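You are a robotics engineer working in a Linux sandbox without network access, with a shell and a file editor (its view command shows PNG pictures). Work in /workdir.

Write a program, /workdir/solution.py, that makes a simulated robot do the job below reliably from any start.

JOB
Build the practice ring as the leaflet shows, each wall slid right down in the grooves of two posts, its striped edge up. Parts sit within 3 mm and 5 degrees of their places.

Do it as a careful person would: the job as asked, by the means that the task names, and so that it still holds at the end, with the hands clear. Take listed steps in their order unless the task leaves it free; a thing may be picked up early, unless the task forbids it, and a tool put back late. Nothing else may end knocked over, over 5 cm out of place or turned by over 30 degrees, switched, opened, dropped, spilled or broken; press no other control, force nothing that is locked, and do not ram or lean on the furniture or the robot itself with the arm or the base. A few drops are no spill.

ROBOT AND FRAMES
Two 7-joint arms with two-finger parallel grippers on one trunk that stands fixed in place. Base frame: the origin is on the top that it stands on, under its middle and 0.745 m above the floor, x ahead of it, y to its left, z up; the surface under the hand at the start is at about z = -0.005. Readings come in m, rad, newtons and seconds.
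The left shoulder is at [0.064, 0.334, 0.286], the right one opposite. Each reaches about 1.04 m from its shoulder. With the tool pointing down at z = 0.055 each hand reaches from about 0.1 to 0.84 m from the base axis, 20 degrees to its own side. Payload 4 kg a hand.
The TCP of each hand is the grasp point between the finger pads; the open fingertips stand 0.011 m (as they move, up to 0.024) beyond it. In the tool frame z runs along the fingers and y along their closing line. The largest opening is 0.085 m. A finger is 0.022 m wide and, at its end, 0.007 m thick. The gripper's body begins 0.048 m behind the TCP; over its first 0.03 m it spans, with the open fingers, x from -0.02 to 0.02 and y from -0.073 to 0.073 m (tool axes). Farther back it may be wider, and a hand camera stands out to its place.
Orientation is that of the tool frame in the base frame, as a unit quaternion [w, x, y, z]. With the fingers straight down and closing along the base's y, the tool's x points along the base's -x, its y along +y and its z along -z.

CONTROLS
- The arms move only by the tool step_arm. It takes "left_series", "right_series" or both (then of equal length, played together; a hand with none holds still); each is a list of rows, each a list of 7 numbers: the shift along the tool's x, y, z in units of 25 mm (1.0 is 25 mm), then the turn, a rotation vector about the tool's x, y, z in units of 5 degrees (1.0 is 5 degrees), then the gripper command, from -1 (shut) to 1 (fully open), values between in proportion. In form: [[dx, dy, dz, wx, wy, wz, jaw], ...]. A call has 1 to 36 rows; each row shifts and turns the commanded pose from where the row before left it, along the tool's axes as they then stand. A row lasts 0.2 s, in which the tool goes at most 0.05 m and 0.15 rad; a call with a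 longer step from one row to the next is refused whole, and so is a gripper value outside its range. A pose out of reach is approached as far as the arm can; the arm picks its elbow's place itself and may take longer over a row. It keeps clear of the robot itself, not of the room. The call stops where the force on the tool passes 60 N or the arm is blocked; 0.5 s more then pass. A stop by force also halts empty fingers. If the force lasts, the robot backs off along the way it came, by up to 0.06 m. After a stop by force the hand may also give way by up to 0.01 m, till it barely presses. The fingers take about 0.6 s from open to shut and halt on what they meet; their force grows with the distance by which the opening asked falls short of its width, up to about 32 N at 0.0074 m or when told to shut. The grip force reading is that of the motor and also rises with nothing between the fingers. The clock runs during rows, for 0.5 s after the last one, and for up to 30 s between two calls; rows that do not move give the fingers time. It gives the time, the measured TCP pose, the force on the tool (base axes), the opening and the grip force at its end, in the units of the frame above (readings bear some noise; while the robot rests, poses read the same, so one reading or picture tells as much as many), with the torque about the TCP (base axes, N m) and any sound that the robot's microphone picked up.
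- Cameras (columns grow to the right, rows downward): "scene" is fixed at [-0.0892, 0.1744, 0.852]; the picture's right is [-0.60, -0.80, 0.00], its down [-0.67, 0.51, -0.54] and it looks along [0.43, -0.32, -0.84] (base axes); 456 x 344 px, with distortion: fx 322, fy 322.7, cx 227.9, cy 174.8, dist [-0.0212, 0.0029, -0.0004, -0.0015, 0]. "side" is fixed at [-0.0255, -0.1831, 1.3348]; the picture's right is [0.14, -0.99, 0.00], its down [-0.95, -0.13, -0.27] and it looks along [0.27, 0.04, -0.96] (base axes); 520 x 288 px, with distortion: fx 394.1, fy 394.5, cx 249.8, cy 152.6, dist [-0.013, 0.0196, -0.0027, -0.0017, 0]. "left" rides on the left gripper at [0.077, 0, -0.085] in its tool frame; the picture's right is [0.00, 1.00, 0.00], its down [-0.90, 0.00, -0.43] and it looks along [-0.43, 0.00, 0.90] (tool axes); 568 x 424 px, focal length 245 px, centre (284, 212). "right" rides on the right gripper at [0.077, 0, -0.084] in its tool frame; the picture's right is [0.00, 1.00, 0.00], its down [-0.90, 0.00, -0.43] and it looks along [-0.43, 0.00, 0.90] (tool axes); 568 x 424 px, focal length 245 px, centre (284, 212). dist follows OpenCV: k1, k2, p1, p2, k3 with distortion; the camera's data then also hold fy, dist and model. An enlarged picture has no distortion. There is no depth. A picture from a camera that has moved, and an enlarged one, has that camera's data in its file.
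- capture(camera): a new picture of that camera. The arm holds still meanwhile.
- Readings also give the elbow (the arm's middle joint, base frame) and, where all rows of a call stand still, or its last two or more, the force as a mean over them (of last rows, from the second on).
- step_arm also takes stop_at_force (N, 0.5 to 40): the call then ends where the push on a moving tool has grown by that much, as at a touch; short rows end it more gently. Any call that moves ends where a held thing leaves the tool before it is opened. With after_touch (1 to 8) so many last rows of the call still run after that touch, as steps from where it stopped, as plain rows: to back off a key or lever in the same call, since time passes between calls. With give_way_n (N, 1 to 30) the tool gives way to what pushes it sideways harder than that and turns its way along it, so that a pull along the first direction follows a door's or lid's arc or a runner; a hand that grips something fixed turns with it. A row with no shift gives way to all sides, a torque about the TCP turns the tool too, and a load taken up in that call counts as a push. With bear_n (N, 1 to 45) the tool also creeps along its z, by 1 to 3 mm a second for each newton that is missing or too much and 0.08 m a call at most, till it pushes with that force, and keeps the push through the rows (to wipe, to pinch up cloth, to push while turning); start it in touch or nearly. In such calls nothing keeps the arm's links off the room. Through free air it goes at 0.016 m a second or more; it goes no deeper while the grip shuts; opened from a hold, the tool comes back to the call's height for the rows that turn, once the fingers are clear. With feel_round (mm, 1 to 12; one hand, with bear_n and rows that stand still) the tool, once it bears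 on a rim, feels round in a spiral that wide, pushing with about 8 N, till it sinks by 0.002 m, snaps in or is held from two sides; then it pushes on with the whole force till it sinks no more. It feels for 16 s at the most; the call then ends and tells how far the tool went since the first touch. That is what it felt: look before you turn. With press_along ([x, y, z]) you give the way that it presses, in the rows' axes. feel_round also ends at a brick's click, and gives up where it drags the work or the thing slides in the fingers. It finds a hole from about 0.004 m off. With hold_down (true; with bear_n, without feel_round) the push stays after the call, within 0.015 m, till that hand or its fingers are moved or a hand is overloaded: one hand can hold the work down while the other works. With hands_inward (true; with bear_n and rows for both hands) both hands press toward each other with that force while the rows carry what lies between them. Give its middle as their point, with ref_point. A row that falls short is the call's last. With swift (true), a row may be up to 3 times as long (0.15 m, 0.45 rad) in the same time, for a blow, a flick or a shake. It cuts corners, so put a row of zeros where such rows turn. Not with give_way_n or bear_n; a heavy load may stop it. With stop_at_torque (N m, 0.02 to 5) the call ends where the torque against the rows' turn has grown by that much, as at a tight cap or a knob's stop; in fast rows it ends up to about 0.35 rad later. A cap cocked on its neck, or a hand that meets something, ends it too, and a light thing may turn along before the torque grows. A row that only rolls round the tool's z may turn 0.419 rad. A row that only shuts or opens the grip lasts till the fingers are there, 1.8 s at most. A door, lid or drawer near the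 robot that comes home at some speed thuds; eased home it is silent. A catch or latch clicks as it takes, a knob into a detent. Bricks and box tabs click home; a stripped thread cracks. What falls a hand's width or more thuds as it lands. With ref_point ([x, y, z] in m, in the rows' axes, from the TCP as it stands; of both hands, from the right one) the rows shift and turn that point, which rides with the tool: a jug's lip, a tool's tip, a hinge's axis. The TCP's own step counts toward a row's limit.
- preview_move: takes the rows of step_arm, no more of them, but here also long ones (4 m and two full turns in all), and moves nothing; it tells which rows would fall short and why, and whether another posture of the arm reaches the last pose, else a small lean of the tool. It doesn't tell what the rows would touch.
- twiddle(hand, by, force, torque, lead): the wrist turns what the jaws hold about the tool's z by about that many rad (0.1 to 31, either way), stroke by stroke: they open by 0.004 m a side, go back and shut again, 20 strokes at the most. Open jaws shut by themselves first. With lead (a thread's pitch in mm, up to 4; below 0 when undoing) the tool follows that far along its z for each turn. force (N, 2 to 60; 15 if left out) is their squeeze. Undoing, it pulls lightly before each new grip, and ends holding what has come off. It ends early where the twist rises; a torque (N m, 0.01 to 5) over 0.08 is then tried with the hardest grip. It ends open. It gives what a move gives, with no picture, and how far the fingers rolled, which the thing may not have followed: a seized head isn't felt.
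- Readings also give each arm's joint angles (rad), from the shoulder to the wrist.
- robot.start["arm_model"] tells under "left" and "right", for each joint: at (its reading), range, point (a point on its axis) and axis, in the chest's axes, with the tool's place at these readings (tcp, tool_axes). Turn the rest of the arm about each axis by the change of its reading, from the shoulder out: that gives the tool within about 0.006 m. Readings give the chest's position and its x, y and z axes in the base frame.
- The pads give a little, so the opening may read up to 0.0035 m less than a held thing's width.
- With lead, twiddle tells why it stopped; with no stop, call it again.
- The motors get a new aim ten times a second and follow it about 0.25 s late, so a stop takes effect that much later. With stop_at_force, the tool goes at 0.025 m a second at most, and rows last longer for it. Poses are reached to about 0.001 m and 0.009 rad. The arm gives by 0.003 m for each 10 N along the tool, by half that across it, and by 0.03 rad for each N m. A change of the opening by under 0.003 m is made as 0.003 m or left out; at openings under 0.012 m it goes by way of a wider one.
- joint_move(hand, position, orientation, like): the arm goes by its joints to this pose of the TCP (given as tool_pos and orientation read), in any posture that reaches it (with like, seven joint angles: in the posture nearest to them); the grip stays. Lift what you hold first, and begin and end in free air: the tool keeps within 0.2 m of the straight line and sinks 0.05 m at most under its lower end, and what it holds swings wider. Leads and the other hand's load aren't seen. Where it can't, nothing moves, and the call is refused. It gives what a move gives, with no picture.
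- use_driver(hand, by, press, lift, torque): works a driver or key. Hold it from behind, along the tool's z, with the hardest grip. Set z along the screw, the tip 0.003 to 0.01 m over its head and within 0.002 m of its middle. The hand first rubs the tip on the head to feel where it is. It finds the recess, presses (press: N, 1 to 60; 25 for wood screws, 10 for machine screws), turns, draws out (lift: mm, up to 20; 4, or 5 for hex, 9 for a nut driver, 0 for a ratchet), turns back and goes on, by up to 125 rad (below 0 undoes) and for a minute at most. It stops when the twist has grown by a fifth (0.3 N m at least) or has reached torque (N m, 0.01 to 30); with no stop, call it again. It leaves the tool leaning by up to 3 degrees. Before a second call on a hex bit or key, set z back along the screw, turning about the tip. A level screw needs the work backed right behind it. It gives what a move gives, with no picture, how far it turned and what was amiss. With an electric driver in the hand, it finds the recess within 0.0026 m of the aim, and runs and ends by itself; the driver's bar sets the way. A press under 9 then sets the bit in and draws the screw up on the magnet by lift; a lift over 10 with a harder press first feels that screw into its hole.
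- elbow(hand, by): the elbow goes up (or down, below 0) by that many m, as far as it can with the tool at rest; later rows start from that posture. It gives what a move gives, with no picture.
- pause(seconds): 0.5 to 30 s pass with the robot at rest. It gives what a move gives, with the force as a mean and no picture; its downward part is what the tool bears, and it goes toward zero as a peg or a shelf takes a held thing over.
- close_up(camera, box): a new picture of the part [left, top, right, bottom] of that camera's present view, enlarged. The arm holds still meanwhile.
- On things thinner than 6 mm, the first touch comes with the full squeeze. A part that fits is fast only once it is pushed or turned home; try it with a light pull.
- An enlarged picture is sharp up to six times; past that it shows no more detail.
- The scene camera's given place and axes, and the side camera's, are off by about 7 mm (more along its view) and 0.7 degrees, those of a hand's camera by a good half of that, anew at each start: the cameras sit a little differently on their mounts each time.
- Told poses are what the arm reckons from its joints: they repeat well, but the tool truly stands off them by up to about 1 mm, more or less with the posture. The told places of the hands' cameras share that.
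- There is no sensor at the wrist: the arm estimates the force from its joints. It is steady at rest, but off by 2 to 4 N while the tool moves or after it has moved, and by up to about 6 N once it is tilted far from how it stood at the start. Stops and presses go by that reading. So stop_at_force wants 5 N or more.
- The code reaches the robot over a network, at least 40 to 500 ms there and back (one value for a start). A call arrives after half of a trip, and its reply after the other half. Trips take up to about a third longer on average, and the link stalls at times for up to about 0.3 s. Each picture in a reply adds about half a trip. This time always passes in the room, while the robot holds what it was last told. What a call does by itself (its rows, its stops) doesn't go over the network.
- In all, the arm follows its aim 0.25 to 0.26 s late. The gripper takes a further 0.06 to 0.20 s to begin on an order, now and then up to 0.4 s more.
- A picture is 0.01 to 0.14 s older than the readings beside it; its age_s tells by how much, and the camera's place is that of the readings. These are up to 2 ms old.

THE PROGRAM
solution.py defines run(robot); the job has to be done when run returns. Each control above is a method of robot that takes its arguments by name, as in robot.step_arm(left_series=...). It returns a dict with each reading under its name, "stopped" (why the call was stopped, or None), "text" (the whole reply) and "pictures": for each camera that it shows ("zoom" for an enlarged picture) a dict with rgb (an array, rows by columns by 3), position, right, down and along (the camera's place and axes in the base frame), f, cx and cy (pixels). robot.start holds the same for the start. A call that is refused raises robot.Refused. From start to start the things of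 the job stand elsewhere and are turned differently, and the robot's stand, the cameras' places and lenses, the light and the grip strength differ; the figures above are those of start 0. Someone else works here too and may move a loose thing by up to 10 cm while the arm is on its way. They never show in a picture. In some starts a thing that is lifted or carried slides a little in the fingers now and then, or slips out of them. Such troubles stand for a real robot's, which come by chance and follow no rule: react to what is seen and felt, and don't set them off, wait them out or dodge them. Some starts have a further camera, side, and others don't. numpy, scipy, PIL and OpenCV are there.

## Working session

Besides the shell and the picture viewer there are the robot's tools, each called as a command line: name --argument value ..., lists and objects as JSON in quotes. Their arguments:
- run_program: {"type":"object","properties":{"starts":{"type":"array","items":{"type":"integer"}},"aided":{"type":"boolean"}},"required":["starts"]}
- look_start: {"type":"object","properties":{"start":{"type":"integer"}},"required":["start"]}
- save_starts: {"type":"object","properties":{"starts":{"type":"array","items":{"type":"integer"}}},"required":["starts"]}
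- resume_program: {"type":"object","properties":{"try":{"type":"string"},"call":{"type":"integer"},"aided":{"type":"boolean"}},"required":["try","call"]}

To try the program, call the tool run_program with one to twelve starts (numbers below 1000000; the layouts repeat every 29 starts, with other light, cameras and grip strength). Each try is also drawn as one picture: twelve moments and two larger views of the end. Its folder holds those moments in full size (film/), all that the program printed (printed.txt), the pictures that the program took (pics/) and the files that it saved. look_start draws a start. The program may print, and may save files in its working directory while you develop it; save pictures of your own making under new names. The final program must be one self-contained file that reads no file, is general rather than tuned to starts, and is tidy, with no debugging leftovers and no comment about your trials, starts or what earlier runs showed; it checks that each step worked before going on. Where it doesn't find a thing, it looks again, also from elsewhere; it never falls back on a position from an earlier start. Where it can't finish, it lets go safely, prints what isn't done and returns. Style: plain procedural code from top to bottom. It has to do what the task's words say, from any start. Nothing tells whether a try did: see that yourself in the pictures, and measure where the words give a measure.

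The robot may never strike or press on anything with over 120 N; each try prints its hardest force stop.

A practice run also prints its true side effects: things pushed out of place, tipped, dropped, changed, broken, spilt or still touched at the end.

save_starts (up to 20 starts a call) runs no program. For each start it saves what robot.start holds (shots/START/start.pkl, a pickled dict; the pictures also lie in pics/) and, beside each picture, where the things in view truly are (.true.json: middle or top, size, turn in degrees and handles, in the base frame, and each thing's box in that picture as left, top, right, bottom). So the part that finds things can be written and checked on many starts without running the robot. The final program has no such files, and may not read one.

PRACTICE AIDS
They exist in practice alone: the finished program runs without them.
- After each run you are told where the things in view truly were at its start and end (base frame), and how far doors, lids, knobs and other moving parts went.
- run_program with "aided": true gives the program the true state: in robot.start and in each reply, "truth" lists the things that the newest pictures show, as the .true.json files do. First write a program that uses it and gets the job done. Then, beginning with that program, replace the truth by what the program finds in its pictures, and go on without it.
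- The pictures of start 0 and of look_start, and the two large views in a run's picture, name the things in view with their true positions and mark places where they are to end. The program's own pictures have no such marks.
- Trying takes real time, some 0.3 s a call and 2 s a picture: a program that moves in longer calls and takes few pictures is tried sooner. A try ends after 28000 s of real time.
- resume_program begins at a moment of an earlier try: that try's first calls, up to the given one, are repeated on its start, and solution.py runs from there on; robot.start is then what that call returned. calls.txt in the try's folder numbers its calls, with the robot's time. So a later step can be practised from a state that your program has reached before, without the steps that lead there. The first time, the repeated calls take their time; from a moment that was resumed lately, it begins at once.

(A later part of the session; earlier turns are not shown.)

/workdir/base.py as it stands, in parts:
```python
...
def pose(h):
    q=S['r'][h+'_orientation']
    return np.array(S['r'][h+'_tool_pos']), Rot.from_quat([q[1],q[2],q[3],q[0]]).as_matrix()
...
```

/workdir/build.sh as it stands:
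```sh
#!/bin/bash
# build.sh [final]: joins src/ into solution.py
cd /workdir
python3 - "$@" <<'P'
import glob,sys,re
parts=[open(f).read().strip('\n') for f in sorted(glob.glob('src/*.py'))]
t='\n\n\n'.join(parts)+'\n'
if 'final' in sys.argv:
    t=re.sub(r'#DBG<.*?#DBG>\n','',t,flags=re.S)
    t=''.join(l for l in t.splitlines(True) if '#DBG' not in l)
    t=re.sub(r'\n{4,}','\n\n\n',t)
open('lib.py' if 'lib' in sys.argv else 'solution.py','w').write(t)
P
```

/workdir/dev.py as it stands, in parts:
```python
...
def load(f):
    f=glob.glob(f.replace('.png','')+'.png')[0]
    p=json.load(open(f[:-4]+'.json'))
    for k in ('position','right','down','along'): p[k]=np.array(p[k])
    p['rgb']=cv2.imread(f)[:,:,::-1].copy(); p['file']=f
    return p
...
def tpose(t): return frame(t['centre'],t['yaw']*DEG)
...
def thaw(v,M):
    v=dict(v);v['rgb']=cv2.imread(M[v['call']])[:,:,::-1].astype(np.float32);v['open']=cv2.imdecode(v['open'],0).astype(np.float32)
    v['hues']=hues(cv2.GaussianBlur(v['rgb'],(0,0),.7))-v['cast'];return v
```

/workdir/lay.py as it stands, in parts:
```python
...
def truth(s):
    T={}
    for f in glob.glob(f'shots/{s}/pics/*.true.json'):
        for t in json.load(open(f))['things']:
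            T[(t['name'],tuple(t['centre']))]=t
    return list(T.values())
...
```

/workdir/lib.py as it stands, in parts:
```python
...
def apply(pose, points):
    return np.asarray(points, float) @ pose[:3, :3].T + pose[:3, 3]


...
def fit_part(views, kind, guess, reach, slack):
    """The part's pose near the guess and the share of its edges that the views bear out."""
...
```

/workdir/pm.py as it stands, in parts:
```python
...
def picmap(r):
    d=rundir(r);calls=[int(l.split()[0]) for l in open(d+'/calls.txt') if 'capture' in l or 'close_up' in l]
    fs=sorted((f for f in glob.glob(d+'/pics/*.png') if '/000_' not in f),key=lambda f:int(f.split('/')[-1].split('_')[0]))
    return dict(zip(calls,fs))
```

View /workdir/v/a.png

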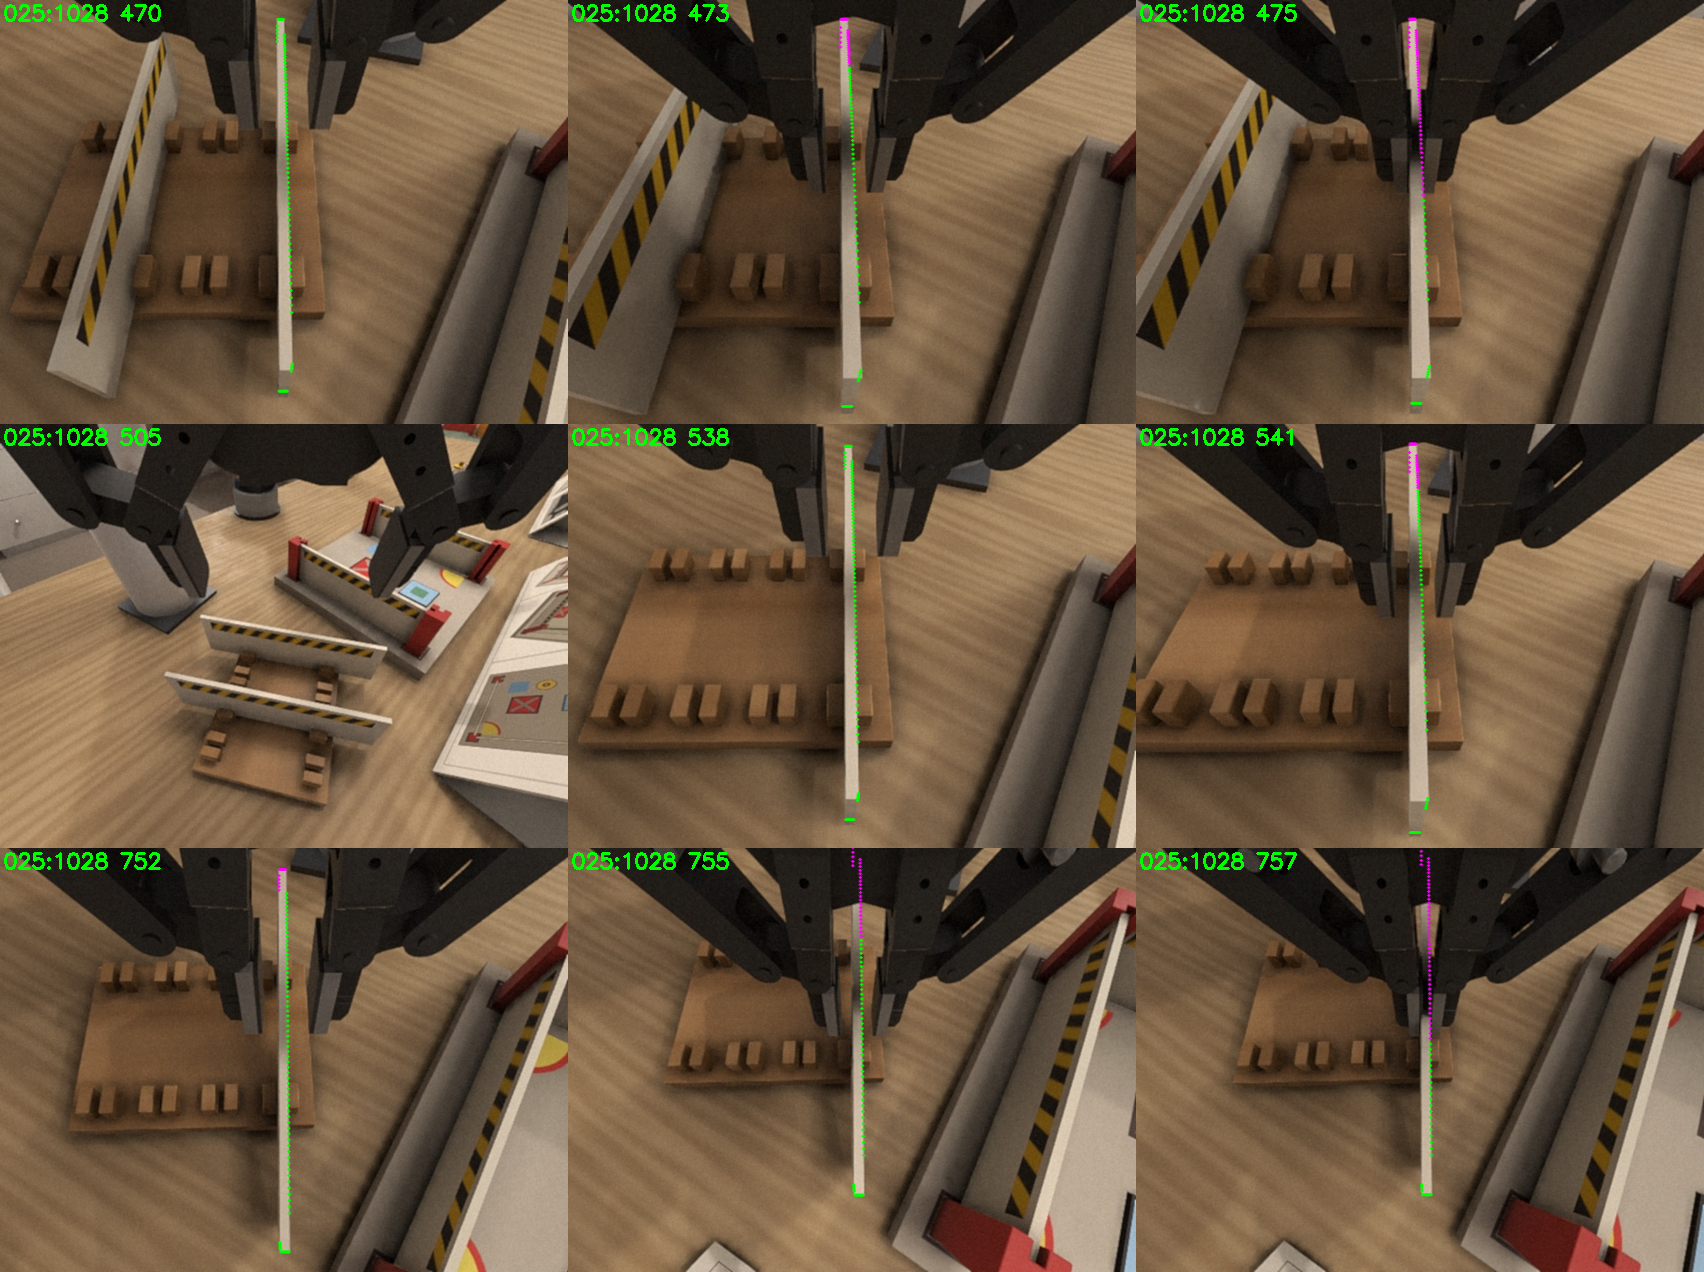

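```bash
cd /workdir && cat src/55_measure.py src/30_vision.py; cat src/05_dbg.py; cat pm.py dev.py
```

```text
# ---------------------------------------------------------------- measuring a part

def outline_edges(half, eye, change, spacings, rounding=0.0):
    """The outline of a box with rounded edges, as seen from the eye (in the box's frame)."""
    edges = []
    for axis, signs in itertools.product(range(3), itertools.product((-1.0, 1.0), repeat=2)):
        corner, along = np.insert(signs, axis, 0), np.eye(3)[axis]
        if np.sum(corner * eye > half) == 1:
            out = unit(np.cross(along, corner * half - eye))
            out *= np.sign(out @ corner)
            middle = corner * (half - rounding) + rounding * out
            edges.append(line_edge(middle - along * half, middle + along * half, out, 0, change, spacings[axis], 0.08))
    return np.vstack(edges)


def part_edges(kind, view, pose):
    """The edges of a part that this view can show."""
    half, eye = HALF[kind], apply(inv(pose), view["pose"][:3, 3])
    top = np.copysign(half[2], eye[2]) * UP
    if kind == "lid" and unit(eye)[2] > 0.25:
        return np.vstack([square_edges(top, 0.02057, BLUE, DARK), square_edges(top, 0.01035, GREEN, BLUE)])
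    if kind == "lid":
        return outline_edges(half, eye, (1, 1, 1), np.full(3, 2 * MM))
    if kind == "tyre":
        angles = np.arange(0, 360, 9) * DEG
        hole, rim = arc_edge(top, TYRE_HOLE, angles, 0, (1, 1, 0)), arc_edge(top, half[0], angles, (3, 3, -6.5), 0)
        rim[rim[:, 6:9] @ eye > half[0], 2] *= -1
        return np.vstack([hole[hole[:, 6:9] @ unit(eye) < 0.15], rim])
    if kind == "post":
        edges = outline_edges(half - 0.05 * MM, eye, (-3, 8, 5), np.array([0.8, 0.8, 2]) * MM, 0.6 * MM)
        return edges[abs(edges[:, :2]).min(axis=1) > 3.5 * MM]
    edges = outline_edges(half, eye, (-1, -2, -3), np.array([3, 0.4, 3]) * MM, 0.2 * MM)
    if abs(pose[2, 2]) > 0.95:
        edges = edges[(edges[:, 2] * pose[2, 2] > 0.01) | (abs(edges[:, 4]) > 0.5)]
    if abs(eye[1]) < 0.25 * abs(eye[2]):
        return edges
    corners = np.array([(x * BAND_HALF, np.copysign(half[1], eye[1]), z)
                        for x, z in ((-1, BAND_LOW), (1, BAND_LOW), (1, BAND_HIGH), (-1, BAND_HIGH))])
    return np.vstack([edges] + [line_edge(start, end, np.cross([0, 1, 0], unit(end - start)), 0, (0, 0, 1), 3 * MM)
                                for start, end in zip(corners, np.roll(corners, -1, axis=0))])


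def symmetric(kind):
    """Turns that leave the part's outline as it is."""
    return [frame(yaw=k * np.pi / 2) @ turn(x=flip)
            for flip in (0, np.pi) for k in range(0, 4, 2 if kind == "wall" else 1)]


def fit_part(views, kind, guess, reach, slack):
    """The part's pose near the guess and the share of its edges that the views bear out."""
    finest = 0.7 * MM if len(views) == 1 else 1.5 * MM
    reaches = [width for width in np.array([12, 6, 3, 1.5, 0.7]) * MM if finest <= width <= reach] + [finest]
    if kind == "post":
        views = [dict(view, tint=np.minimum(redness(view), 0.8)) for view in views]
    if kind == "tyre":
        slack = slack * [1, 1, 1, 1, 1, 0]
    found = fit_edges(views, guess, lambda view, pose: part_edges(kind, view, pose), reaches, slack)  #DBG
    record(views, kind=kind, guess=guess, reach=reach, slack=slack, pose=found[0], share=found[1])  #DBG
    return found  #DBG
    return fit_edges(views, guess, lambda view, pose: part_edges(kind, view, pose), reaches, slack)


def resting_slack(pose):
    """How far a part that keeps its tilt may be off, in its own axes."""
    upright = pose[2, :3] ** 2
    return np.r_[4 * MM * (1 - upright) + 0.6 * MM, 0.2 * upright + 0.001]


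def fit_held(view, kind, in_hand, may_have_slid):
    """Where a part sits in the fingers, or None if it isn't seen."""
    closing = in_hand[1, :3] ** 2
    slack = np.r_[3 * MM * (1 - closing) + 0.2 * MM, 0.004 * closing + 0.003]
    best, best_score = None, 0.45
    for tip, drop in itertools.product((0, -5, 5, -10, 10, -16, 16), (0, 4, -4, 8, 12, -8, 16, 20, 24, -12)):
        guess = shift(z=-drop * MM) @ view["tool"] @ turn(y=tip * DEG) @ in_hand
        pose, share = fit_part([view], kind, guess, 3 * MM, slack)
        moved = to_vector(inv(view["tool"] @ in_hand) @ pose)
        score = share - min(0.05, 15 * norm(moved[:3])) - 0.6 * norm(moved[3:])
        if score > best_score + 0.02:
            best, best_score = inv(view["tool"]) @ pose, score
            job_debug["held"] = (round(float(share), 2), mmdeg(inv(in_hand) @ best))  #DBG
        stayed = best_score > 0.65 and norm(best[:3, 3] - in_hand[:3, 3]) < 0.5 * MM
        if not may_have_slid or best_score > 0.9 or (stayed and drop < -8):
            break
    return best


def shows_stripes(view, pose):
    """Whether the brightness swings along a wall's band as the stripes make it."""
    eye = apply(inv(pose), view["pose"][:3, 3])
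    band = [(x, np.copysign(HALF["wall"][1], eye[1]), (BAND_LOW + BAND_HIGH) / 2)
            for x in np.linspace(-BAND_HALF, BAND_HALF, 80, endpoint=False)]
    where = pixels(view, apply(pose, band))
    light, seen = sample(view["hues"], where)[:, 2], sample(view["open"], where) > 0.99
    if seen.sum() < 30 or abs(eye[1]) < 0.25 * abs(eye[2]):
        return False
    return abs(np.fft.rfft((light - light[seen].mean()) * seen)[STRIPES]) > 0.1 * seen.sum()


def unevenness(view, pose, middle, along, across, normal):
    """How much a groove-sized patch differs from the face beside it, or None if it is hidden."""
    sight = unit(apply(inv(pose), view["pose"][:3, 3]) - middle)
    steps = np.array([-2, -1, 0, 1, 2, -6.5, -5, 5, 6.5]) * MM
    points = middle + steps[:, None, None] * across + np.linspace(-2, 2, 5)[:, None] * MM * along
    where = pixels(view, apply(pose, points))
    if sight @ normal < 0.3 or sample(view["open"], where).min() < 0.99:
        return None
    values = sample(view["hues"], where).mean(axis=1)
    return norm(values[:5] - np.median(values[5:], axis=0), axis=1).mean()


def orient_post(views, pose):
    """Turns a fitted post so that its grooves lie where the views show them. Also tells if that is clear."""
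    sites = []
    for out, end in itertools.product(SIDES, (-1, 1)):
        across = np.cross(UP, out)
        sites += [(0.0073 * out + 0.037 * end * UP, out, across, end * UP),
                  (0.01 * out + 0.031 * end * UP, UP, across, out),
                  (0.01 * out + 0.01 * end * UP, UP, across, out)]
    seen = [(site[0], unevenness(view, pose, *site)) for view in views for site in sites]
    seen = [(middle, np.clip(np.log(value / 0.1 + 1e-6), -1, 1)) for middle, value in seen if value is not None]
    job_debug["sites"] = [((m * 1000).round().tolist(), round(float(v), 2)) for m, v in seen]  #DBG
    scored = []
    for spin in symmetric("post"):
        grooved = [max(x, y) > 0.005 and z > -0.023 for x, y, z in (apply(inv(spin), middle) for middle, _ in seen)]
        scored.append((sum(value for (_, value), yes in zip(seen, grooved) if yes), pose @ spin))
    scored.sort(key=lambda item: -item[0])
    job_debug["grooves"] = [round(float(s), 2) for s, _ in scored]  #DBG
    return scored[0][1], scored[0][0] - scored[1][0] > 0.7
# ---------------------------------------------------------------- pictures

def box_corners(half, middle=(0, 0, 0)):
    return np.array(list(itertools.product((-1, 1), repeat=3))) * half + middle


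def box_points(middle, half, spacing):
    """Points all over a box's surface."""
    axes = [np.linspace(-size, size, int(np.ceil(2 * size / spacing)) + 1) for size in half]
    points = np.stack(np.meshgrid(*axes), -1).reshape(-1, 3)
    return points[np.any(abs(points) > np.array(half) - 1e-9, axis=1)] + middle


def fingertip(opening):
    """How far the fingertips stand beyond the TCP."""
    return np.sqrt(0.057 ** 2 - (opening / 2 - 0.006) ** 2) - 0.0342


def finger_boxes(opening):
    """The fingers and their links as (middle, half size) in the tool frame."""
    tip, inner = fingertip(opening), opening / 2
    boxes = [((0, 0, -0.063), (0.02, 0.073, 0.015))]
    for width, outer, near, far in ((0.011, inner + 0.008, tip - 0.012, tip),
                                    (0.011, inner + 0.016, tip - 0.037, tip - 0.012),
                                    (0.02, min(inner + 0.04, 0.075), tip - 0.052, tip - 0.037),
                                    (0.02, min(inner + 0.06, 0.08), -0.05, tip - 0.052)):
        for side in (-1, 1):
            boxes.append(((0, side * (inner + outer) / 2, (near + far) / 2),
                          (width, (outer - inner) / 2, (far - near) / 2)))
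    return boxes


def pixels(view, points):
    local = (np.asarray(points, float) - view["pose"][:3, 3]) @ view["pose"][:3, :3]
    return local[..., :2] / np.maximum(local[..., 2:], 0.002) * view["f"] + view["centre"]


def sample(image, where, outside=0.0):
    """The image's values at pixel places, which may come in an array of any shape."""
    flat = np.clip(where.reshape(-1, 2), -9, 9999).astype(np.float32)
    grid = np.vstack([flat, np.zeros((-len(flat) % 512 or 512, 2), np.float32)]).reshape(-1, 512, 2)
    values = cv2.remap(image, grid, None, cv2.INTER_LINEAR, borderValue=(outside,) * 3)
    return values.reshape(-1, *image.shape[2:])[:len(flat)].reshape(where.shape[:-1] + image.shape[2:])


def silhouette(view, solids, grow=0.0):
    """A mask of the convex solids (arrays of corners), grown by an angle of view."""
    mask = np.zeros(view["rgb"].shape[:2], np.uint8)
    for corners in solids:
        hull = cv2.convexHull(np.clip(pixels(view, corners) * 16, -3e5, 3e5).round().astype(np.int32))
        cv2.fillConvexPoly(mask, hull, 1, shift=4)
        if grow:
            cv2.polylines(mask, [hull], True, 1, int(2 * grow * view["f"]) + 1, shift=4)
    return mask.astype(np.float32)


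def hues(rgb):
    """Log ratios red to green and green to blue, and log brightness."""
    logs = np.log(np.asarray(rgb, np.float32) + 4)
    return np.stack([logs[..., 0] - logs[..., 1], logs[..., 1] - logs[..., 2], logs.mean(axis=-1)], -1)


def make_view(job, hand, picture):
    """A hand camera's picture with its corrected pose and a mask of what the fingers leave free."""
    told = frame(picture["position"])
    axes = np.column_stack([picture["right"], picture["down"], picture["along"]])
    told[:3, :3] = Rotation.from_matrix(axes).as_matrix()
    view = {"hand": hand, "rgb": np.asarray(picture["rgb"], np.float32), "f": picture["f"],
            "centre": np.array([picture["cx"], picture["cy"]]) - 0.5,
            "told": told, "pose": told @ job["camera error"][hand], "tool": told @ inv(job["mount"][hand])}
    view["hues"] = hues(cv2.GaussianBlur(view["rgb"], (0, 0), 0.7)) - job["cast"][hand]
    fingers = [apply(view["tool"], box_corners(half, middle)) for middle, half in finger_boxes(opening_now(job, hand))]
    view["open"] = 1 - silhouette(view, fingers, 0.012 if hand in job["calibrated"] else 0.06)
    view["call"], view["cast"] = job.get("calls", [0])[0], job["cast"][hand]  #DBG
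    return view


def look(job, hand):
    return make_view(job, hand, job["robot"].capture(camera=hand)["pictures"][hand])


def look_closely(job, hand, points, margin=8):
    """An enlarged picture of the part of the hand's view that holds these points."""
    whole = dict(job["lens"][hand], pose=tool_now(job, hand) @ job["mount"][hand] @ job["camera error"][hand])
    where = np.clip(pixels(whole, points), 0, PICTURE_SIZE)
    share = np.clip(np.max((np.ptp(where, axis=0) + 2 * margin) / PICTURE_SIZE), 1 / 6, 1)
    if share > 0.85:
        return look(job, hand)
    size = share * PICTURE_SIZE
    corner = np.clip((where.min(axis=0) + where.max(axis=0) - size) / 2, 0, PICTURE_SIZE - size)
    box = [int(round(value)) for value in (*corner, *corner + size)]
    return make_view(job, hand, job["robot"].close_up(camera=hand, box=box)["pictures"]["zoom"])


def ramp(values, low, high):
    return np.clip((values - low) / (high - low), 0, 1)


def ground_grid(low, high, cell, height):
    """Points of a level grid, x down the rows and y along them."""
    x, y = np.meshgrid(np.arange(low[0], high[0], cell), np.arange(low[1], high[1], cell), indexing="ij")
    return np.dstack([x, y, np.full_like(x, height)])


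# ---------------------------------------------------------------- fitting models to edges
# An edge model has a row for each sample: place, direction along, direction out, colour change.

def line_edge(start, end, out, inside, outside, spacing=2 * MM, trim=0.12):
    start, end = np.asarray(start, float), np.asarray(end, float)
    shares = np.linspace(trim, 1 - trim, max(3, int(norm(end - start) / spacing)))[:, None]
    rest = np.r_[unit(end - start), out, unit(np.subtract(outside, inside))]
    return np.hstack([start + shares * (end - start), np.tile(rest, (len(shares), 1))])


def square_edges(middle, half, inside, outside, spacing=2 * MM):
    return np.vstack([line_edge(middle + half * (out - along), middle + half * (out + along),
                                out, inside, outside, spacing)
                      for out, along in zip(SIDES, np.roll(SIDES, 1, axis=0))])


def arc_edge(middle, radius, angles, inside, outside):
    out = np.column_stack([np.cos(angles), np.sin(angles), 0 * angles])
    change = np.tile(unit(np.subtract(outside, inside)), (len(out), 1))
    return np.hstack([middle + radius * out, np.cross(UP, out), out, change])


def find_edges(view, pose, edges, reach):
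    """Looks across each sample, up to reach pixels, for the colour change that it stands for."""
    where = pixels(view, apply(pose, edges[:, :3]))
    along = unit(pixels(view, apply(pose, edges[:, :3] + 1e-4 * edges[:, 3:6])) - where)
    across = along[:, ::-1] * [-1, 1]
    out = pixels(view, apply(pose, edges[:, :3] + 1e-4 * edges[:, 6:9])) - where
    across *= np.where(np.sum(across * out, axis=1) < 0, -1, 1)[:, None]
    steps = np.arange(-reach - 2, reach + 2.01, 0.5)
    lines = where[:, None] + across[:, None] * steps[:, None]
    colours = sum(sample(view["rgb"], lines + k * along[:, None]) for k in (-1.5, 0, 1.5)) / 3
    each, change, weight = np.arange(len(edges)), edges[:, 9:], 1 - 0.3 * (steps / reach) ** 2
    if "tint" in view:
        # The edge lies where the part's own tint ends, whatever colour lies beyond.
        tint = sum(sample(view["tint"], lines + k * along[:, None]) for k in (-1.5, 0, 1.5)) / 3
        fall = -gaussian_filter1d(tint, 2, axis=1, order=1) * (np.roll(tint, 4, axis=1) > 0.22)
        best = np.argmax((fall * weight)[:, 4:-4], axis=1) + 4
        change = unit(colours[each, best + 3] - colours[each, best - 3]) * (fall[each, best, None] > 0.02)
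        weight = abs(steps - steps[best, None]) < 1.6
    slope = 2 * gaussian_filter1d(np.einsum("nsc,nc->ns", colours, change), 1.6, axis=1, order=1)
    best = np.argmax((slope * weight)[:, 4:-4], axis=1) + 4
    before, peak, after = (slope[each, best + k] for k in (-1, 0, 1))
    offset = steps[best] + np.clip(0.25 * (before - after) / np.minimum(before - 2 * peak + after, -1e-6), -1, 1)
    seen = sample(view["open"], lines[:, ::3]).min(axis=1) > 0.99
    return where + across * offset[:, None], across, seen, seen & (peak > 3)


def fit_edges(views, pose, model, reaches, slack):
    """Refines a pose so that the model's edges meet the pictures'.

    model(view, pose) gives the edges, reaches are the search widths in turn, and slack says how
    far each of the six coordinates may be off. Returns the pose and the share of edges met.
    """
    change, met, count = np.zeros(6), 0, 0
    for reach in reaches:
        found, count = [], 0
        for view in views:
            now = pose @ from_vector(change * slack)
            edges = model(view, now)
            width = max(2.0, reach * view["f"] / norm(now[:3, 3] - view["pose"][:3, 3]))
            where, across, seen, good = find_edges(view, now, edges, width)
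            found.append((view, edges[good, :3], where[good], across[good] / (width / 5)))
            count += seen.sum()
        if sum(len(item[1]) for item in found) < 12:
            return pose, 0.0

        def misses(guess):
            moved = pose @ from_vector(guess * slack)
            return np.concatenate([np.sum((pixels(view, apply(moved, points)) - where) * across, axis=1)
                                   for view, points, where, across in found])

        for _ in range(8):
            miss = misses(change)
            slopes = np.column_stack([(misses(change + 1e-3 * axis) - miss) / 1e-3 for axis in np.eye(6)])
            weighted = slopes.T / (1 + miss ** 2) / 4
            change -= np.linalg.solve(weighted @ slopes + np.eye(6), weighted @ miss + change)
        met = np.sum(np.abs(misses(change)) < 2)
    return pose @ from_vector(change * slack), met / max(count, 40)
#DBG<
job_debug = {}
LOG, FITS = [], []


def freeze(view):
    kept = {key: value for key, value in view.items() if key not in ("rgb", "hues", "open")}
    return dict(kept, open=cv2.imencode(".png", view["open"].astype(np.uint8))[1])


def record(views, **rest):
    import sys
    new = dict(rest, views=[freeze(view) for view in views], by=sys._getframe(2).f_code.co_name)
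    if FITS and FITS[-1]["views"][-1]["call"] == views[-1]["call"] and FITS[-1]["by"] == new["by"]:
        new = max(FITS.pop(), new, key=lambda fit: fit["share"])
    FITS.append(new)


def save_debug(job):
    import pickle
    open("log.txt", "w").write("\n".join(LOG) + "\n")
    pickle.dump(FITS, open("fits.pkl", "wb"))
    pickle.dump({key: value for key, value in job.items() if key not in ("robot", "room")}, open("job.pkl", "wb"))


def log(job, *items):
    def show(x):
        if isinstance(x, np.ndarray):
            return "[" + " ".join("%.4g" % round(v, 3) for v in x.ravel()) + "]"
        return "%.3f" % x if isinstance(x, (float, np.floating)) else str(x)
    LOG.append("%4d %6.1f " % (job.get("calls", [0])[0], job["reading"].get("time", 0)) + " ".join(map(show, items)))


def mmdeg(pose):
    return (to_vector(pose) * np.repeat([1000, 1 / DEG], 3)).round(2)


class Counted:
    def __init__(self, robot, calls):
        self.robot, self.calls, self.start, self.Refused = robot, calls, robot.start, robot.Refused

    def __getattr__(self, name):
        def call(**kw):
            reply = getattr(self.robot, name)(**kw)
            self.calls[0] += 1
            return reply
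        return call
#DBG>
import glob,sys
def rundir(r): 
    a,_,b=str(r).partition(':'); return sorted(glob.glob(f'runs/{int(a):03d}_start{b or "*"}'))[0]
def picmap(r):
    d=rundir(r);calls=[int(l.split()[0]) for l in open(d+'/calls.txt') if 'capture' in l or 'close_up' in l]
    fs=sorted((f for f in glob.glob(d+'/pics/*.png') if '/000_' not in f),key=lambda f:int(f.split('/')[-1].split('_')[0]))
    return dict(zip(calls,fs))
import json,glob,cv2,numpy as np
np.set_printoptions(suppress=True,linewidth=200,precision=4)
def load(f):
    f=glob.glob(f.replace('.png','')+'.png')[0]
    p=json.load(open(f[:-4]+'.json'))
    for k in ('position','right','down','along'): p[k]=np.array(p[k])
    p['rgb']=cv2.imread(f)[:,:,::-1].copy(); p['file']=f
    return p
import lib
from lib import *
def fakejob(w=0.085):
    a=np.arctan2(0.4302,0.9027);M=frame((0.0773,0,-0.0858));M[:3,:3]=np.array([[0,1,0],[-np.cos(a),0,-np.sin(a)],[-np.sin(a),0,np.cos(a)]]).T
    return {'mount':{h:M for h in HANDS},'camera error':{h:np.eye(4) for h in HANDS},'cast':{h:np.zeros(3,np.float32) for h in HANDS},'calibrated':set(),'reading':{h+'_grip_width':w for h in HANDS}}
from lay import truth
def tpose(t): return frame(t['centre'],t['yaw']*DEG)
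def bgr(v): return np.clip(v['rgb'][:,:,::-1],0,255).astype(np.uint8).copy()
def grid(ims,cols,f,sc=1):
    ims=list(ims)
    while len(ims)%cols: ims.append(np.zeros_like(ims[0]))
    im=np.vstack([np.hstack(ims[i:i+cols]) for i in range(0,len(ims),cols)])
    cv2.imwrite(f,cv2.resize(im,None,fx=sc,fy=sc,interpolation=cv2.INTER_AREA))
def draw(v,kind,pose,im=None,col=(0,255,0)):
    im=bgr(v) if im is None else im
    e=part_edges(kind,v,pose) if kind!='board' else board_edges()
    w=pixels(v,apply(pose,e[:,:3]));ok=sample(v['open'],w)>.99
    for p,o in zip(w,ok):
        if abs(p).max()<5000: cv2.circle(im,tuple((p*16).round().astype(int).tolist()),14,col if o else (255,0,255),-1,cv2.LINE_AA,4)
    return im
def thaw(v,M):
    v=dict(v);v['rgb']=cv2.imread(M[v['call']])[:,:,::-1].astype(np.float32);v['open']=cv2.imdecode(v['open'],0).astype(np.float32)
    v['hues']=hues(cv2.GaussianBlur(v['rgb'],(0,0),.7))-v['cast'];return v
```

```bash
cd /workdir && cat lay.py; ls shots | head -40; ls -d runs/* | sed 's/runs\///' | tr '\n' ' '; python3 - <<'P'
import pickle
F=pickle.load(open('runs/025_start1028/fits.pkl','rb'))
import collections
print(collections.Counter((f['kind'],f['by']) for f in F))
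from lay import truth
T=truth(13)
print(T if not isinstance(T,dict) else {k:(v['centre'],v['yaw']) for k,v in T.items()})
P
```

```text
import json,pickle,glob,cv2,numpy as np
def truth(s):
    T={}
    for f in glob.glob(f'shots/{s}/pics/*.true.json'):
        for t in json.load(open(f))['things']:
            T[(t['name'],tuple(t['centre']))]=t
    return list(T.values())
if __name__=='__main__':
  ims=[]
  for s in range(30):
    im=np.full((260,380,3),255,np.uint8)
    if s<29:
      d=pickle.load(open(f'shots/{s}/start.pkl','rb'))
      P=lambda x,y:(int(170-y*240),int(220-x*240))
      for t in truth(s):
        a=np.radians(t['yaw']);R=np.array([[np.cos(a),-np.sin(a)],[np.sin(a),np.cos(a)]])
        pts=[np.array(t['centre'][:2])+R@(np.array(t['size'][:2])*q/2) for q in [(1,1),(1,-1),(-1,-1),(-1,1)]]
        col={'corner post':(0,0,255),'pit lid':(255,100,0),'small yellow tyre':(0,190,220),'leaflet':(0,150,0)}.get(t['name'],(90,90,90))
        cv2.polylines(im,[np.array([P(*p) for p in pts])],True,col,1)
      for c in [(0.06,0.33),(0.06,-0.33),(0,0)]: cv2.circle(im,P(*c),12,(0,0,0),-1)
      for h in ['left','right']: cv2.drawMarker(im,P(*d[h+'_tool_pos'][:2]),(255,0,255),0,10)
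      cv2.putText(im,str(s),(5,20),0,0.6,(0,0,0),1)
    cv2.rectangle(im,(0,0),(379,259),(200,200,200))
    ims.append(im)
  cv2.imwrite('v/lay.png',np.vstack([np.hstack(ims[i:i+5]) for i in range(0,30,5)]))
0
1
10
11
12
13
14
15
16
17
18
19
2
20
21
22
23
24
25
26
27
28
3
4
5
6
7
8
9
003_start9 004_start9 005_start9 006_start9 007_start9 008_start1 008_start18 008_start25 008_start4 008_start5 008_start6 009_start9 010_start0 010_start1 010_start10 010_start12 010_start2 010_start3 010_start5 010_start7 011_start10 012_start1 012_start12 012_start25 012_start7 013_start0 014_start0 014_start2 014_start25 014_start5 014_start9 015_start0 015_start11 015_start5 016_start13 016_start14 016_start15 016_start16 016_start17 016_start19 016_start20 016_start21 016_start22 016_start23 016_start24 016_start8 017_start13 017_start15 017_start20 017_start24 017_start26 017_start27 017_start28 018_start29 018_start31 018_start32 018_start34 018_start35 018_start50 019_start32 020_start59 020_start60 020_start62 020_start63 020_start64 020_start65 020_start66 020_start79 021_start101 021_start92 021_start93 021_start95 021_start97 021_start99 022_start103 022_start105 022_start92 022_start95 022_start99 023_start99 024_start99 025_start1015 025_start1018 025_start1024 025_start1026 025_start1028 025_start1030 025_start1032 025_start1034 025_start1037 025_start1038 025_start1040 025_start1042 Counter({('wall', 'sight_part'): 27, ('wall', '<genexpr>'): 24, ('post', 'sight_part'): 12, ('post', 'fit_held'): 12, ('post', 'misfit'): 11, ('wall', 'misfit'): 9, ('post', '<genexpr>'): 5, ('lid', 'sight_part'): 3, ('lid', 'fit_held'): 3, ('tyre', 'sight_part'): 3, ('tyre', 'fit_held'): 3, ('lid', 'misfit'): 2, ('tyre', 'misfit'): 2, ('lid', '<genexpr>'): 1, ('tyre', '<genexpr>'): 1, ('wall', 'spot_fallen_walls'):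 1})
[{'name': 'practice ring board', 'centre': [0.335, -0.132, 0.018], 'size': [0.25, 0.25, 0.04], 'yaw': -106.0, 'tilt': 0, 'foot_top_z': [-0.002, 0.038], 'box': [130, 0, 344, 112]}, {'name': 'corner post', 'centre': [0.162, 0.05, 0.035], 'size': [0.02, 0.02, 0.074], 'yaw': -127.0, 'tilt': 0, 'foot_top_z': [-0.002, 0.072]}, {'name': 'ring wall', 'centre': [0.281, -0.348, 0.038], 'size': [0.191, 0.004, 0.056], 'yaw': 17.0, 'tilt': 0, 'foot_top_z': [0.01, 0.066], 'box': [69, 0, 96, 11]}, {'name': 'corner post', 'centre': [0.372, 0.2, 0.035], 'size': [0.02, 0.02, 0.074], 'yaw': -146.0, 'tilt': 0, 'foot_top_z': [-0.002, 0.072], 'box': [492, 0, 564, 26]}, {'name': 'ring wall', 'centre': [0.291, -0.382, 0.038], 'size': [0.191, 0.004, 0.056], 'yaw': 17.0, 'tilt': 0, 'foot_top_z': [0.01, 0.066], 'box': [24, 0, 72, 22]}, {'name': 'corner post', 'centre': [0.197, 0.009, 0.035], 'size': [0.02, 0.02, 0.074], 'yaw': -94.0, 'tilt': 0, 'foot_top_z': [-0.002, 0.072]}, {'name': 'ring wall', 'centre': [0.302, -0.416, 0.038], 'size': [0.191, 0.004, 0.056], 'yaw': 17.0, 'tilt': 0, 'foot_top_z': [0.01, 0.066], 'box': [0, 0, 49, 32]}, {'name': 'corner post', 'centre': [0.293, 0.154, 0.035], 'size': [0.02, 0.02, 0.074], 'yaw': -58.0, 'tilt': 0, 'foot_top_z': [-0.002, 0.072]}, {'name': 'ring wall', 'centre': [0.313, -0.451, 0.038], 'size': [0.191, 0.004, 0.056], 'yaw': 17.0, 'tilt': 0, 'foot_top_z': [0.01, 0.066], 'box': [0, 18, 26, 42]}, {'name': 'pit lid', 'centre': [0.407, 0.099, 0.006], 'size': [0.044, 0.044, 0.016], 'yaw': -157.0, 'tilt': 0, 'foot_top_z': [-0.002, 0.014], 'box': [398, 17, 443, 71]}, {'name': 'small yellow tyre', 'centre': [0.495, 0.109, 0.005], 'size': [0.032, 0.032, 0.014], 'yaw': 163.0, 'tilt': 0, 'foot_top_z': [-0.002, 0.012], 'box': [400, 104, 426, 128]}, {'name': 'leaflet',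 'centre': [0.591, -0.197, 0.131], 'size': [0.42, 0.193, 0.265], 'yaw': -103.0, 'tilt': 0, 'foot_top_z': [-0.002, 0.264], 'box': [0, 81, 371, 375]}, {'name': 'wall holder', 'centre': [0.297, -0.399, 0.011], 'size': [0.15, 0.12, 0.026], 'yaw': -73.0, 'tilt': 0, 'foot_top_z': [-0.002, 0.024]}, {'name': 'steel thumb nut', 'centre': [0.456, 0.214, 0.005], 'size': [0.022, 0.022, 0.014], 'yaw': 78.0, 'tilt': 0, 'foot_top_z': [-0.002, 0.012], 'box': [483, 78, 504, 95]}]
```

```bash
cd /workdir && ./build.sh lib && cat > t30.py <<'P'
# gathers wall sights with truth
from dev import *
from pm import *
import pickle,glob,os
D=[]
for d in sorted(glob.glob('runs/0*_start*')):
    r,s=int(d[5:8]),int(d.split('start')[1])
    if r<16 or r in (19,22,23,24) or not os.path.exists(d+'/fits.pkl'): continue
    M=picmap(f'{r}:{s}');W=[tpose(t) for t in truth(s%29) if t['name']=='ring wall']
    seen={}
    for f in pickle.load(open(d+'/fits.pkl','rb')):
        if f['kind']!='wall' or f['by']!='sight_part': continue
        k=min(range(len(W)),key=lambda k:norm(W[k][:2,3]-f['pose'][:2,3]));T=W[k]
        if norm(T[:2,3]-f['pose'][:2,3])>0.012 or abs(T[2,3]-f['pose'][2,3])>0.015: continue
        c=f['views'][0]['call']
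        seen.setdefault(k,c)
        D.append(dict(f,run=f'{r}:{s}',T=T,k=k,stage=c-seen[k],file=M[c],call=c))
pickle.dump(D,open('sights.pkl','wb'));print(len(D))
P
python3 t30.py; cat > t31.py <<'P'
from dev import *
import pickle
D=pickle.load(open('sights.pkl','rb'))
R={}
for f in D:
    if f['stage']>6: continue
    eye=apply(inv(f['pose']),f['views'][0]['pose'][:3,3])
    e=(f['pose'][:3,3]-f['T'][:3,3])@f['pose'][:3,0]*np.sign(eye[0])*1000
    R.setdefault(f['run'],{}).setdefault(f['k'],[]).append((e,abs(eye[0])*1000,f['share']))
for r,v in R.items(): print(r,' | '.join(' '.join('%5.1f'%e for e,_,_ in x)+' e%3.0f'%x[0][1] for x in v.values()))
P
python3 t31.py
```

```text
649
16:14   0.0   0.2   0.5 e 92 |   0.4   0.3   0.3 e 93 |   0.1  -0.1   0.1 e 93 |  -2.1  -0.6 e152
16:15   0.2   0.2  -0.0 e 89 |   0.7   0.8   0.4 e 90 |   0.1   0.1  -0.0 e 87 |   0.1   0.2   0.2 e 87
16:16   0.5   0.6   0.7 e 91 |   0.3   0.3   0.1 e 91 |   0.5   0.1   0.2 e 91 |   0.0  -0.1  -0.1 e 90
16:17  -0.1   0.0   0.0 e 87 |   0.7   0.4   0.4 e 87 |  -0.1  -0.1  -0.3 e 88 |   0.7   0.6   0.6 e 87
16:19  -0.6  -0.6  -0.7 e 88 |  -0.1  -0.4  -0.3 e 87 |  -0.9  -0.7  -0.8 e 87 |  -0.8  -0.6  -0.6 e 87
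16:21   0.1   0.1   0.1 e 89 |  -0.2  -0.2  -0.4 e 89 |   0.4   0.3   0.2 e 89 |   0.3   0.3  -0.0 e 89
16:22  -0.1  -0.2  -0.2 e 89 |   0.2   0.0   0.0 e 90 |  -0.3  -0.4  -0.5 e 89 |   0.9   0.8   0.8 e113
16:23   0.3   0.6   0.5 e 89 |  -0.4  -0.3  -0.4 e 90 |   0.7   0.9   0.9 e 89 |   2.5   0.8   1.8 e115
16:8   0.1  -0.2  -0.2 e 89 |   0.1   0.3   0.2 e 89 |   0.5   0.6   0.4 e 28 |   0.6   0.8   1.0 e147
17:13  -0.2  -0.3  -0.2 e 90 |  -0.0  -0.1  -0.1 e 90 |  -1.5  -2.8  -2.5 e119 |  -1.1  -3.1  -1.0 e120
17:15   0.5   0.5   0.5 e 89 |   0.3   0.1  -0.0 e 90 |  -0.1  -0.1  -0.1 e 88 |   0.3   0.1   0.2 e 87
17:20   0.6   0.8   0.9 e 88 |   0.7   0.8   0.8 e 88 |   0.7   0.8   0.5 e 88 |  -1.4   0.7  -1.6 e120
17:24   0.4   0.5   0.6 e 89 |   0.5   0.3   0.2 e 89 |  -0.0  -0.0  -0.1 e 92 |   0.0   0.0   0.0 e 92
17:26  -0.9  -1.1  -1.2 e 86 |   0.2  -0.0  -0.1 e 86 |  -0.2  -0.2  -0.2 e 86 |  -0.2  -0.2  -0.2 e 86
17:27   0.2   0.2   0.3 e 89 |  -0.2  -0.2  -0.1 e 90 |   0.1  -0.1  -0.1 e 90 |  -0.6  -0.5  -0.6 e 90
17:28   1.1   0.7   0.8 e 83 |   1.0   0.8   0.8 e 83 |   0.7   0.7   0.6 e 54 |  -1.3  -1.1  -1.1 e115
18:29  -1.4  -1.5  -1.4 e 90 |  -0.9  -0.7  -0.7 e 91 |  -1.5  -1.2  -1.3 e 90 |  -1.1  -1.2  -1.2 e 90
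18:31  -0.0  -0.2  -0.2 e 85 |  -0.6  -0.6  -0.6 e 86 |   0.3   0.4   0.3 e 86 |  -2.1 e113
18:35   0.0   0.2   0.2 e 93 |  -0.2  -0.1  -0.1 e 93 |  -0.2  -0.1  -0.3 e 93 |  -0.0   0.0  -0.1 e 93
18:50   0.4   0.2   0.2 e 94 |   0.7   0.7   0.6 e 93 |   0.7   0.7   0.6 e 94 |   0.1  -0.1  -0.0 e 94
20:59   0.1  -0.1  -0.1 e 90 |   0.4   0.3   0.3 e 88 |  -0.9  -1.9  -0.2 e119 |   0.4   0.3   0.3 e 87
20:60   0.3   0.2   0.2 e 86 |   0.1  -0.0  -0.3 e 86 |   0.6   0.4   0.3 e 86 |   1.0   0.8   0.8 e 85
20:62  -0.1  -0.0   0.0 e 85 |  -0.5  -0.6  -0.6 e 85 |  -0.2   0.2   0.3 e111 |  -0.6  -0.3  -0.3 e111
20:63   0.9   0.6   0.7 e 90 |   0.8   0.5   0.6 e 89 |   0.0   0.0   0.2 e 90 |   0.3   0.3   0.2 e 89
20:64  -0.7  -1.0  -0.9 e 92 |  -0.3  -0.6  -0.4 e 92 |  -0.4  -0.6  -0.5 e 92 |  -0.5  -0.6  -0.7 e 91
20:65   0.3   0.3   0.3 e 87 |   0.6   0.4   0.8 e 86 |  -0.4  -0.2  -0.1 e112 |  -2.7  -0.9  -1.6 e114
20:66  -0.1   0.2   0.2 e 91 |  -0.6  -0.2  -0.2 e 91 |  -0.3  -0.6  -0.7 e118 |   0.4   0.5   0.3 e 91
20:79   0.2   0.3   0.3 e 90 |  -0.3  -0.2  -0.2 e 90 |  -0.3  -0.1  -0.1 e 90 |   0.3   0.2   0.1 e 90
21:101   1.1   1.0   1.0 e 90 |   1.2   1.0   1.1 e 90 |   0.6   0.5   0.5 e 87 |  -0.4  -0.6  -0.5 e150
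21:93   0.4   0.5   0.5 e 92 |   0.2   0.2   0.2 e 93 |   0.5   0.5   0.5 e 92 |   0.2  -0.0   0.0 e 92
21:97   0.8   0.6   0.6 e 90 |  -0.5  -0.4  -0.4 e 92 |   0.9   0.8   0.8 e 90 |  -0.2   0.3   0.2 e 91
21:99   0.1   0.1   0.0 e 87 |   0.3   0.5   0.5 e 88 |   0.3   0.4   0.5 e 87 |  -1.8  -1.6  -1.2 e118
25:1015  -0.3  -0.1   0.0 e 90 |  -0.3  -0.0  -0.0 e 88 |  -0.3  -0.3  -0.2 e 89 |  -0.1  -0.0  -0.2 e 89
25:1018   0.5   0.3   0.2 e 91 |   1.1   0.8   0.9 e 91 |   0.6   0.2   0.1 e 92 |  -1.0  -1.9  -0.8 e121
25:1024  -0.3  -0.4  -0.6 e 89 |   0.5   0.6   0.5 e 88 |  -0.3  -0.4  -0.5 e 88 |   0.3   0.3   0.4 e115
25:1026  -0.4  -0.1  -0.1 e 95 |   0.0  -0.2  -0.0 e 94 |  -0.2   0.0   0.0 e 94 |  -0.1   0.0   0.1 e 95
25:1028  -0.2  -0.2  -0.2 e 92 |  -0.4   0.1   0.2 e122 |  -3.3  -3.3  -4.1 e124 |  -2.1  -3.5  -3.2 e122
25:1030  -0.1  -0.0  -0.1 e 86 |  -0.2  -0.4  -0.4 e 93 |  -0.2  -0.3  -0.2 e 93 |   0.2  -0.0   0.0 e 93
25:1032   0.1   0.1   0.1 e 89 |   0.8   0.8   0.7 e 90 |   0.7   0.6   0.7 e 89 |   0.1   0.2   0.2 e 89
25:1034   1.0   1.1   1.0 e 85 |   0.5   0.7   0.6 e 85 |   0.7   0.5   0.4 e 85 |  -0.7  -1.0   1.0 e113
25:1037   0.4   0.4   0.4 e 94 |   0.1   0.2   0.2 e 94 |  -0.6  -1.0   0.1 e123 |  -0.4   1.4  -0.9 e122
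25:1038   0.1  -0.0   0.0 e 93 |   0.9   0.5   0.8 e 93 |  -0.1  -0.1   0.3 e 94 |   0.3   0.3   0.3 e 93
25:1040   0.3   0.6   0.6 e 89 |   0.1   0.3   0.3 e 88 |  -0.4  -0.4  -0.1 e 88 |  -1.2  -1.5  -1.5 e116
25:1042   0.1   0.0   0.2 e 91 |   0.4   0.5   0.4 e 91 |  -0.3  -0.3  -0.4 e 91 |  -0.4  -0.2  -0.2 e 91
```

```bash
cd /workdir && cat > t32.py <<'P'
from dev import *
import pickle,sys
D=pickle.load(open('sights.pkl','rb'))
old=lib.part_edges
def new(kind,view,pose):
    e=old(kind,view,pose)
    if kind=='wall' and abs(pose[2,2])>0.95:
        low=(e[:,2]*pose[2,2]<0)&(abs(e[:,4])>0.5)
        e=e.copy()
        e[low,2]*=-1
        e[low,6:9]=np.sign(e[low,:1])*[1,0,0]
    return e
res={}
for name,fn in (('old',old),('new',new)):
    lib.part_edges=fn
    for f in D:
        if f['stage']>6: continue
        eye=apply(inv(f['pose']),f['views'][0]['pose'][:3,3])
        if abs(eye[0])<0.094: continue
        v=thaw(f['views'][0],{f['call']:f['file']})
        key=(f['run'],f['k'])
        prev=res.setdefault(key,{}).setdefault(name,[])
        g=prev[-1][2] if prev else f['guess']
        p,s=lib.fit_part([v],'wall',g,f['reach'],f['slack'])
        e=(p[:3,3]-f['T'][:3,3])@p[:3,0]*np.sign(eye[0])*1000
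        prev.append((e,s,p if s>=.55 else g,abs(eye[0])*1000,(f['guess'][:3,3]-f['T'][:3,3])@p[:3,0]*np.sign(eye[0])*1000))
for k,v in res.items():
    print('%-10s'%k[0],k[1],'e%3.0f g%5.1f'%v['old'][0][3:],' || '.join(' '.join('%5.1f(%.2f)'%x[:2] for x in v[n]) for n in ('old','new')))
P
python3 t32.py
```

```text
16:14      3 e152 g  0.4  -2.1(0.90)  -0.6(0.47) ||  -0.0(1.00)   2.0(0.53)
16:22      3 e113 g -0.5   0.9(0.94)   0.8(1.00)   0.8(0.98) ||   1.0(0.94)   1.0(1.00)   1.0(0.98)
16:23      3 e115 g -0.1   2.5(0.89)   0.8(0.87)   1.4(0.68) ||   0.6(0.94)   0.5(0.95)   0.9(0.93)
16:8       2 e147 g  0.3   0.6(0.99)   0.8(0.83)   1.0(0.45) ||   0.9(0.95)   3.8(0.75)   3.8(0.00)
17:13      0 e119 g -0.1  -1.5(0.90)  -2.8(0.83)  -2.5(0.85) ||  -0.2(0.96)  -0.2(0.92)   0.2(0.94)
17:13      1 e120 g  0.7  -1.1(0.88)  -3.1(0.88)  -2.3(0.91) ||   0.3(0.99)   0.6(0.97)   0.6(0.96)
17:20      3 e120 g  0.7  -1.4(0.98)   0.7(0.94)   0.9(0.98) ||   0.2(1.00)   0.3(0.98)   0.6(1.00)
17:28      1 e115 g  1.0  -1.3(0.79)  -1.1(0.77)  -1.1(1.00) ||   2.1(0.76)   1.9(0.65)   1.8(0.66)
18:31      0 e113 g -0.5  -2.1(0.55) ||  -0.4(0.54)
20:59      1 e119 g  0.2  -0.9(0.99)  -1.9(0.86)  -0.2(0.70) ||   0.3(1.00)   0.3(0.97)   0.6(0.75)
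20:62      3 e111 g  0.1  -0.2(1.00)   0.2(1.00)   0.1(0.72) ||  -0.0(1.00)   0.3(1.00)   0.3(0.72)
20:62      2 e111 g -0.2  -0.6(0.98)  -0.3(0.98)  -0.3(1.00) ||  -0.2(1.00)  -0.2(0.98)  -0.0(1.00)
20:65      3 e112 g -1.3  -0.4(1.00)  -0.2(1.00)  -0.2(1.00) ||  -0.2(1.00)   0.0(1.00)   0.2(1.00)
20:65      2 e114 g -1.0  -2.7(0.97)  -0.9(0.90)  -0.6(0.80) ||  -0.1(0.97)  -0.0(0.96)   0.2(0.87)
20:66      3 e118 g -0.8  -0.3(1.00)  -0.6(1.00)  -0.7(0.70) ||  -0.2(1.00)  -0.4(1.00)  -0.4(0.70)
21:101     2 e150 g  0.6  -0.4(0.94)  -0.6(0.72)  -0.6(0.00) ||   0.8(1.00)   0.8(0.85)   0.8(0.00)
21:99      3 e118 g -0.4  -1.8(0.91)  -1.6(0.88)  -1.2(0.65) ||   0.1(1.00)  -0.0(0.98)   0.0(0.70)
25:1018    3 e121 g -0.4  -1.0(0.95)  -1.9(0.81)  -0.8(0.78) ||   0.1(1.00)  -0.0(0.97)   0.4(1.00)
25:1024    3 e115 g -0.4   0.3(0.96)   0.3(0.88)   0.4(0.78) ||  -0.5(0.97)  -0.3(0.91)  -0.2(0.87)
25:1026    0 e 95 g  0.7  -0.4(1.00)  -0.1(0.97) ||  -0.4(1.00)  -0.1(0.97)
25:1026    3 e 94 g  0.6   0.0(1.00)  -0.1(1.00) ||   0.0(1.00)  -0.1(1.00)
25:1026    1 e 94 g  0.5  -0.2(1.00)   0.0(0.97)  -0.1(1.00) ||  -0.2(1.00)   0.0(0.97)  -0.1(1.00)
25:1026    2 e 95 g  0.8  -0.1(1.00)   0.0(0.99)   0.1(1.00) ||  -0.1(1.00)   0.0(0.99)   0.1(1.00)
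25:1028    1 e122 g  0.2  -0.4(0.97)   0.1(0.95)   0.1(0.72) ||   0.5(1.00)   0.5(0.95)   0.4(0.72)
25:1028    0 e124 g  0.2  -3.3(0.95)  -3.3(0.69)  -4.2(0.60) ||  -0.9(0.86)  -0.8(0.84)  -0.8(0.72)
25:1028    2 e122 g -0.0  -2.1(0.95)  -3.5(0.75)  -3.3(0.35) ||  -0.4(1.00)  -0.4(0.87)  -0.3(0.53)
25:1034    1 e113 g -0.7  -0.7(0.81)  -1.0(0.82)   1.3(0.72) ||   1.2(0.92)   1.3(0.92)   1.5(0.91)
25:1037    0 e 94 g  0.5   0.4(1.00) ||   0.4(1.00)
25:1037    2 e123 g  0.4  -0.6(0.85)  -1.0(0.79)  -0.2(0.78) ||   1.0(0.99)   1.2(0.93)   1.6(1.00)
25:1037    3 e122 g -0.0  -0.4(0.87)   1.4(0.92)   1.5(0.77) ||   0.8(0.96)   1.0(0.99)   1.4(0.98)
25:1038    2 e 94 g  0.1  -0.1(1.00) ||  -0.1(1.00)
25:1040    3 e116 g -0.2  -1.2(0.97)  -1.5(0.89)  -1.5(0.82) ||  -0.4(0.97)   0.0(0.95)   0.2(0.89)
```

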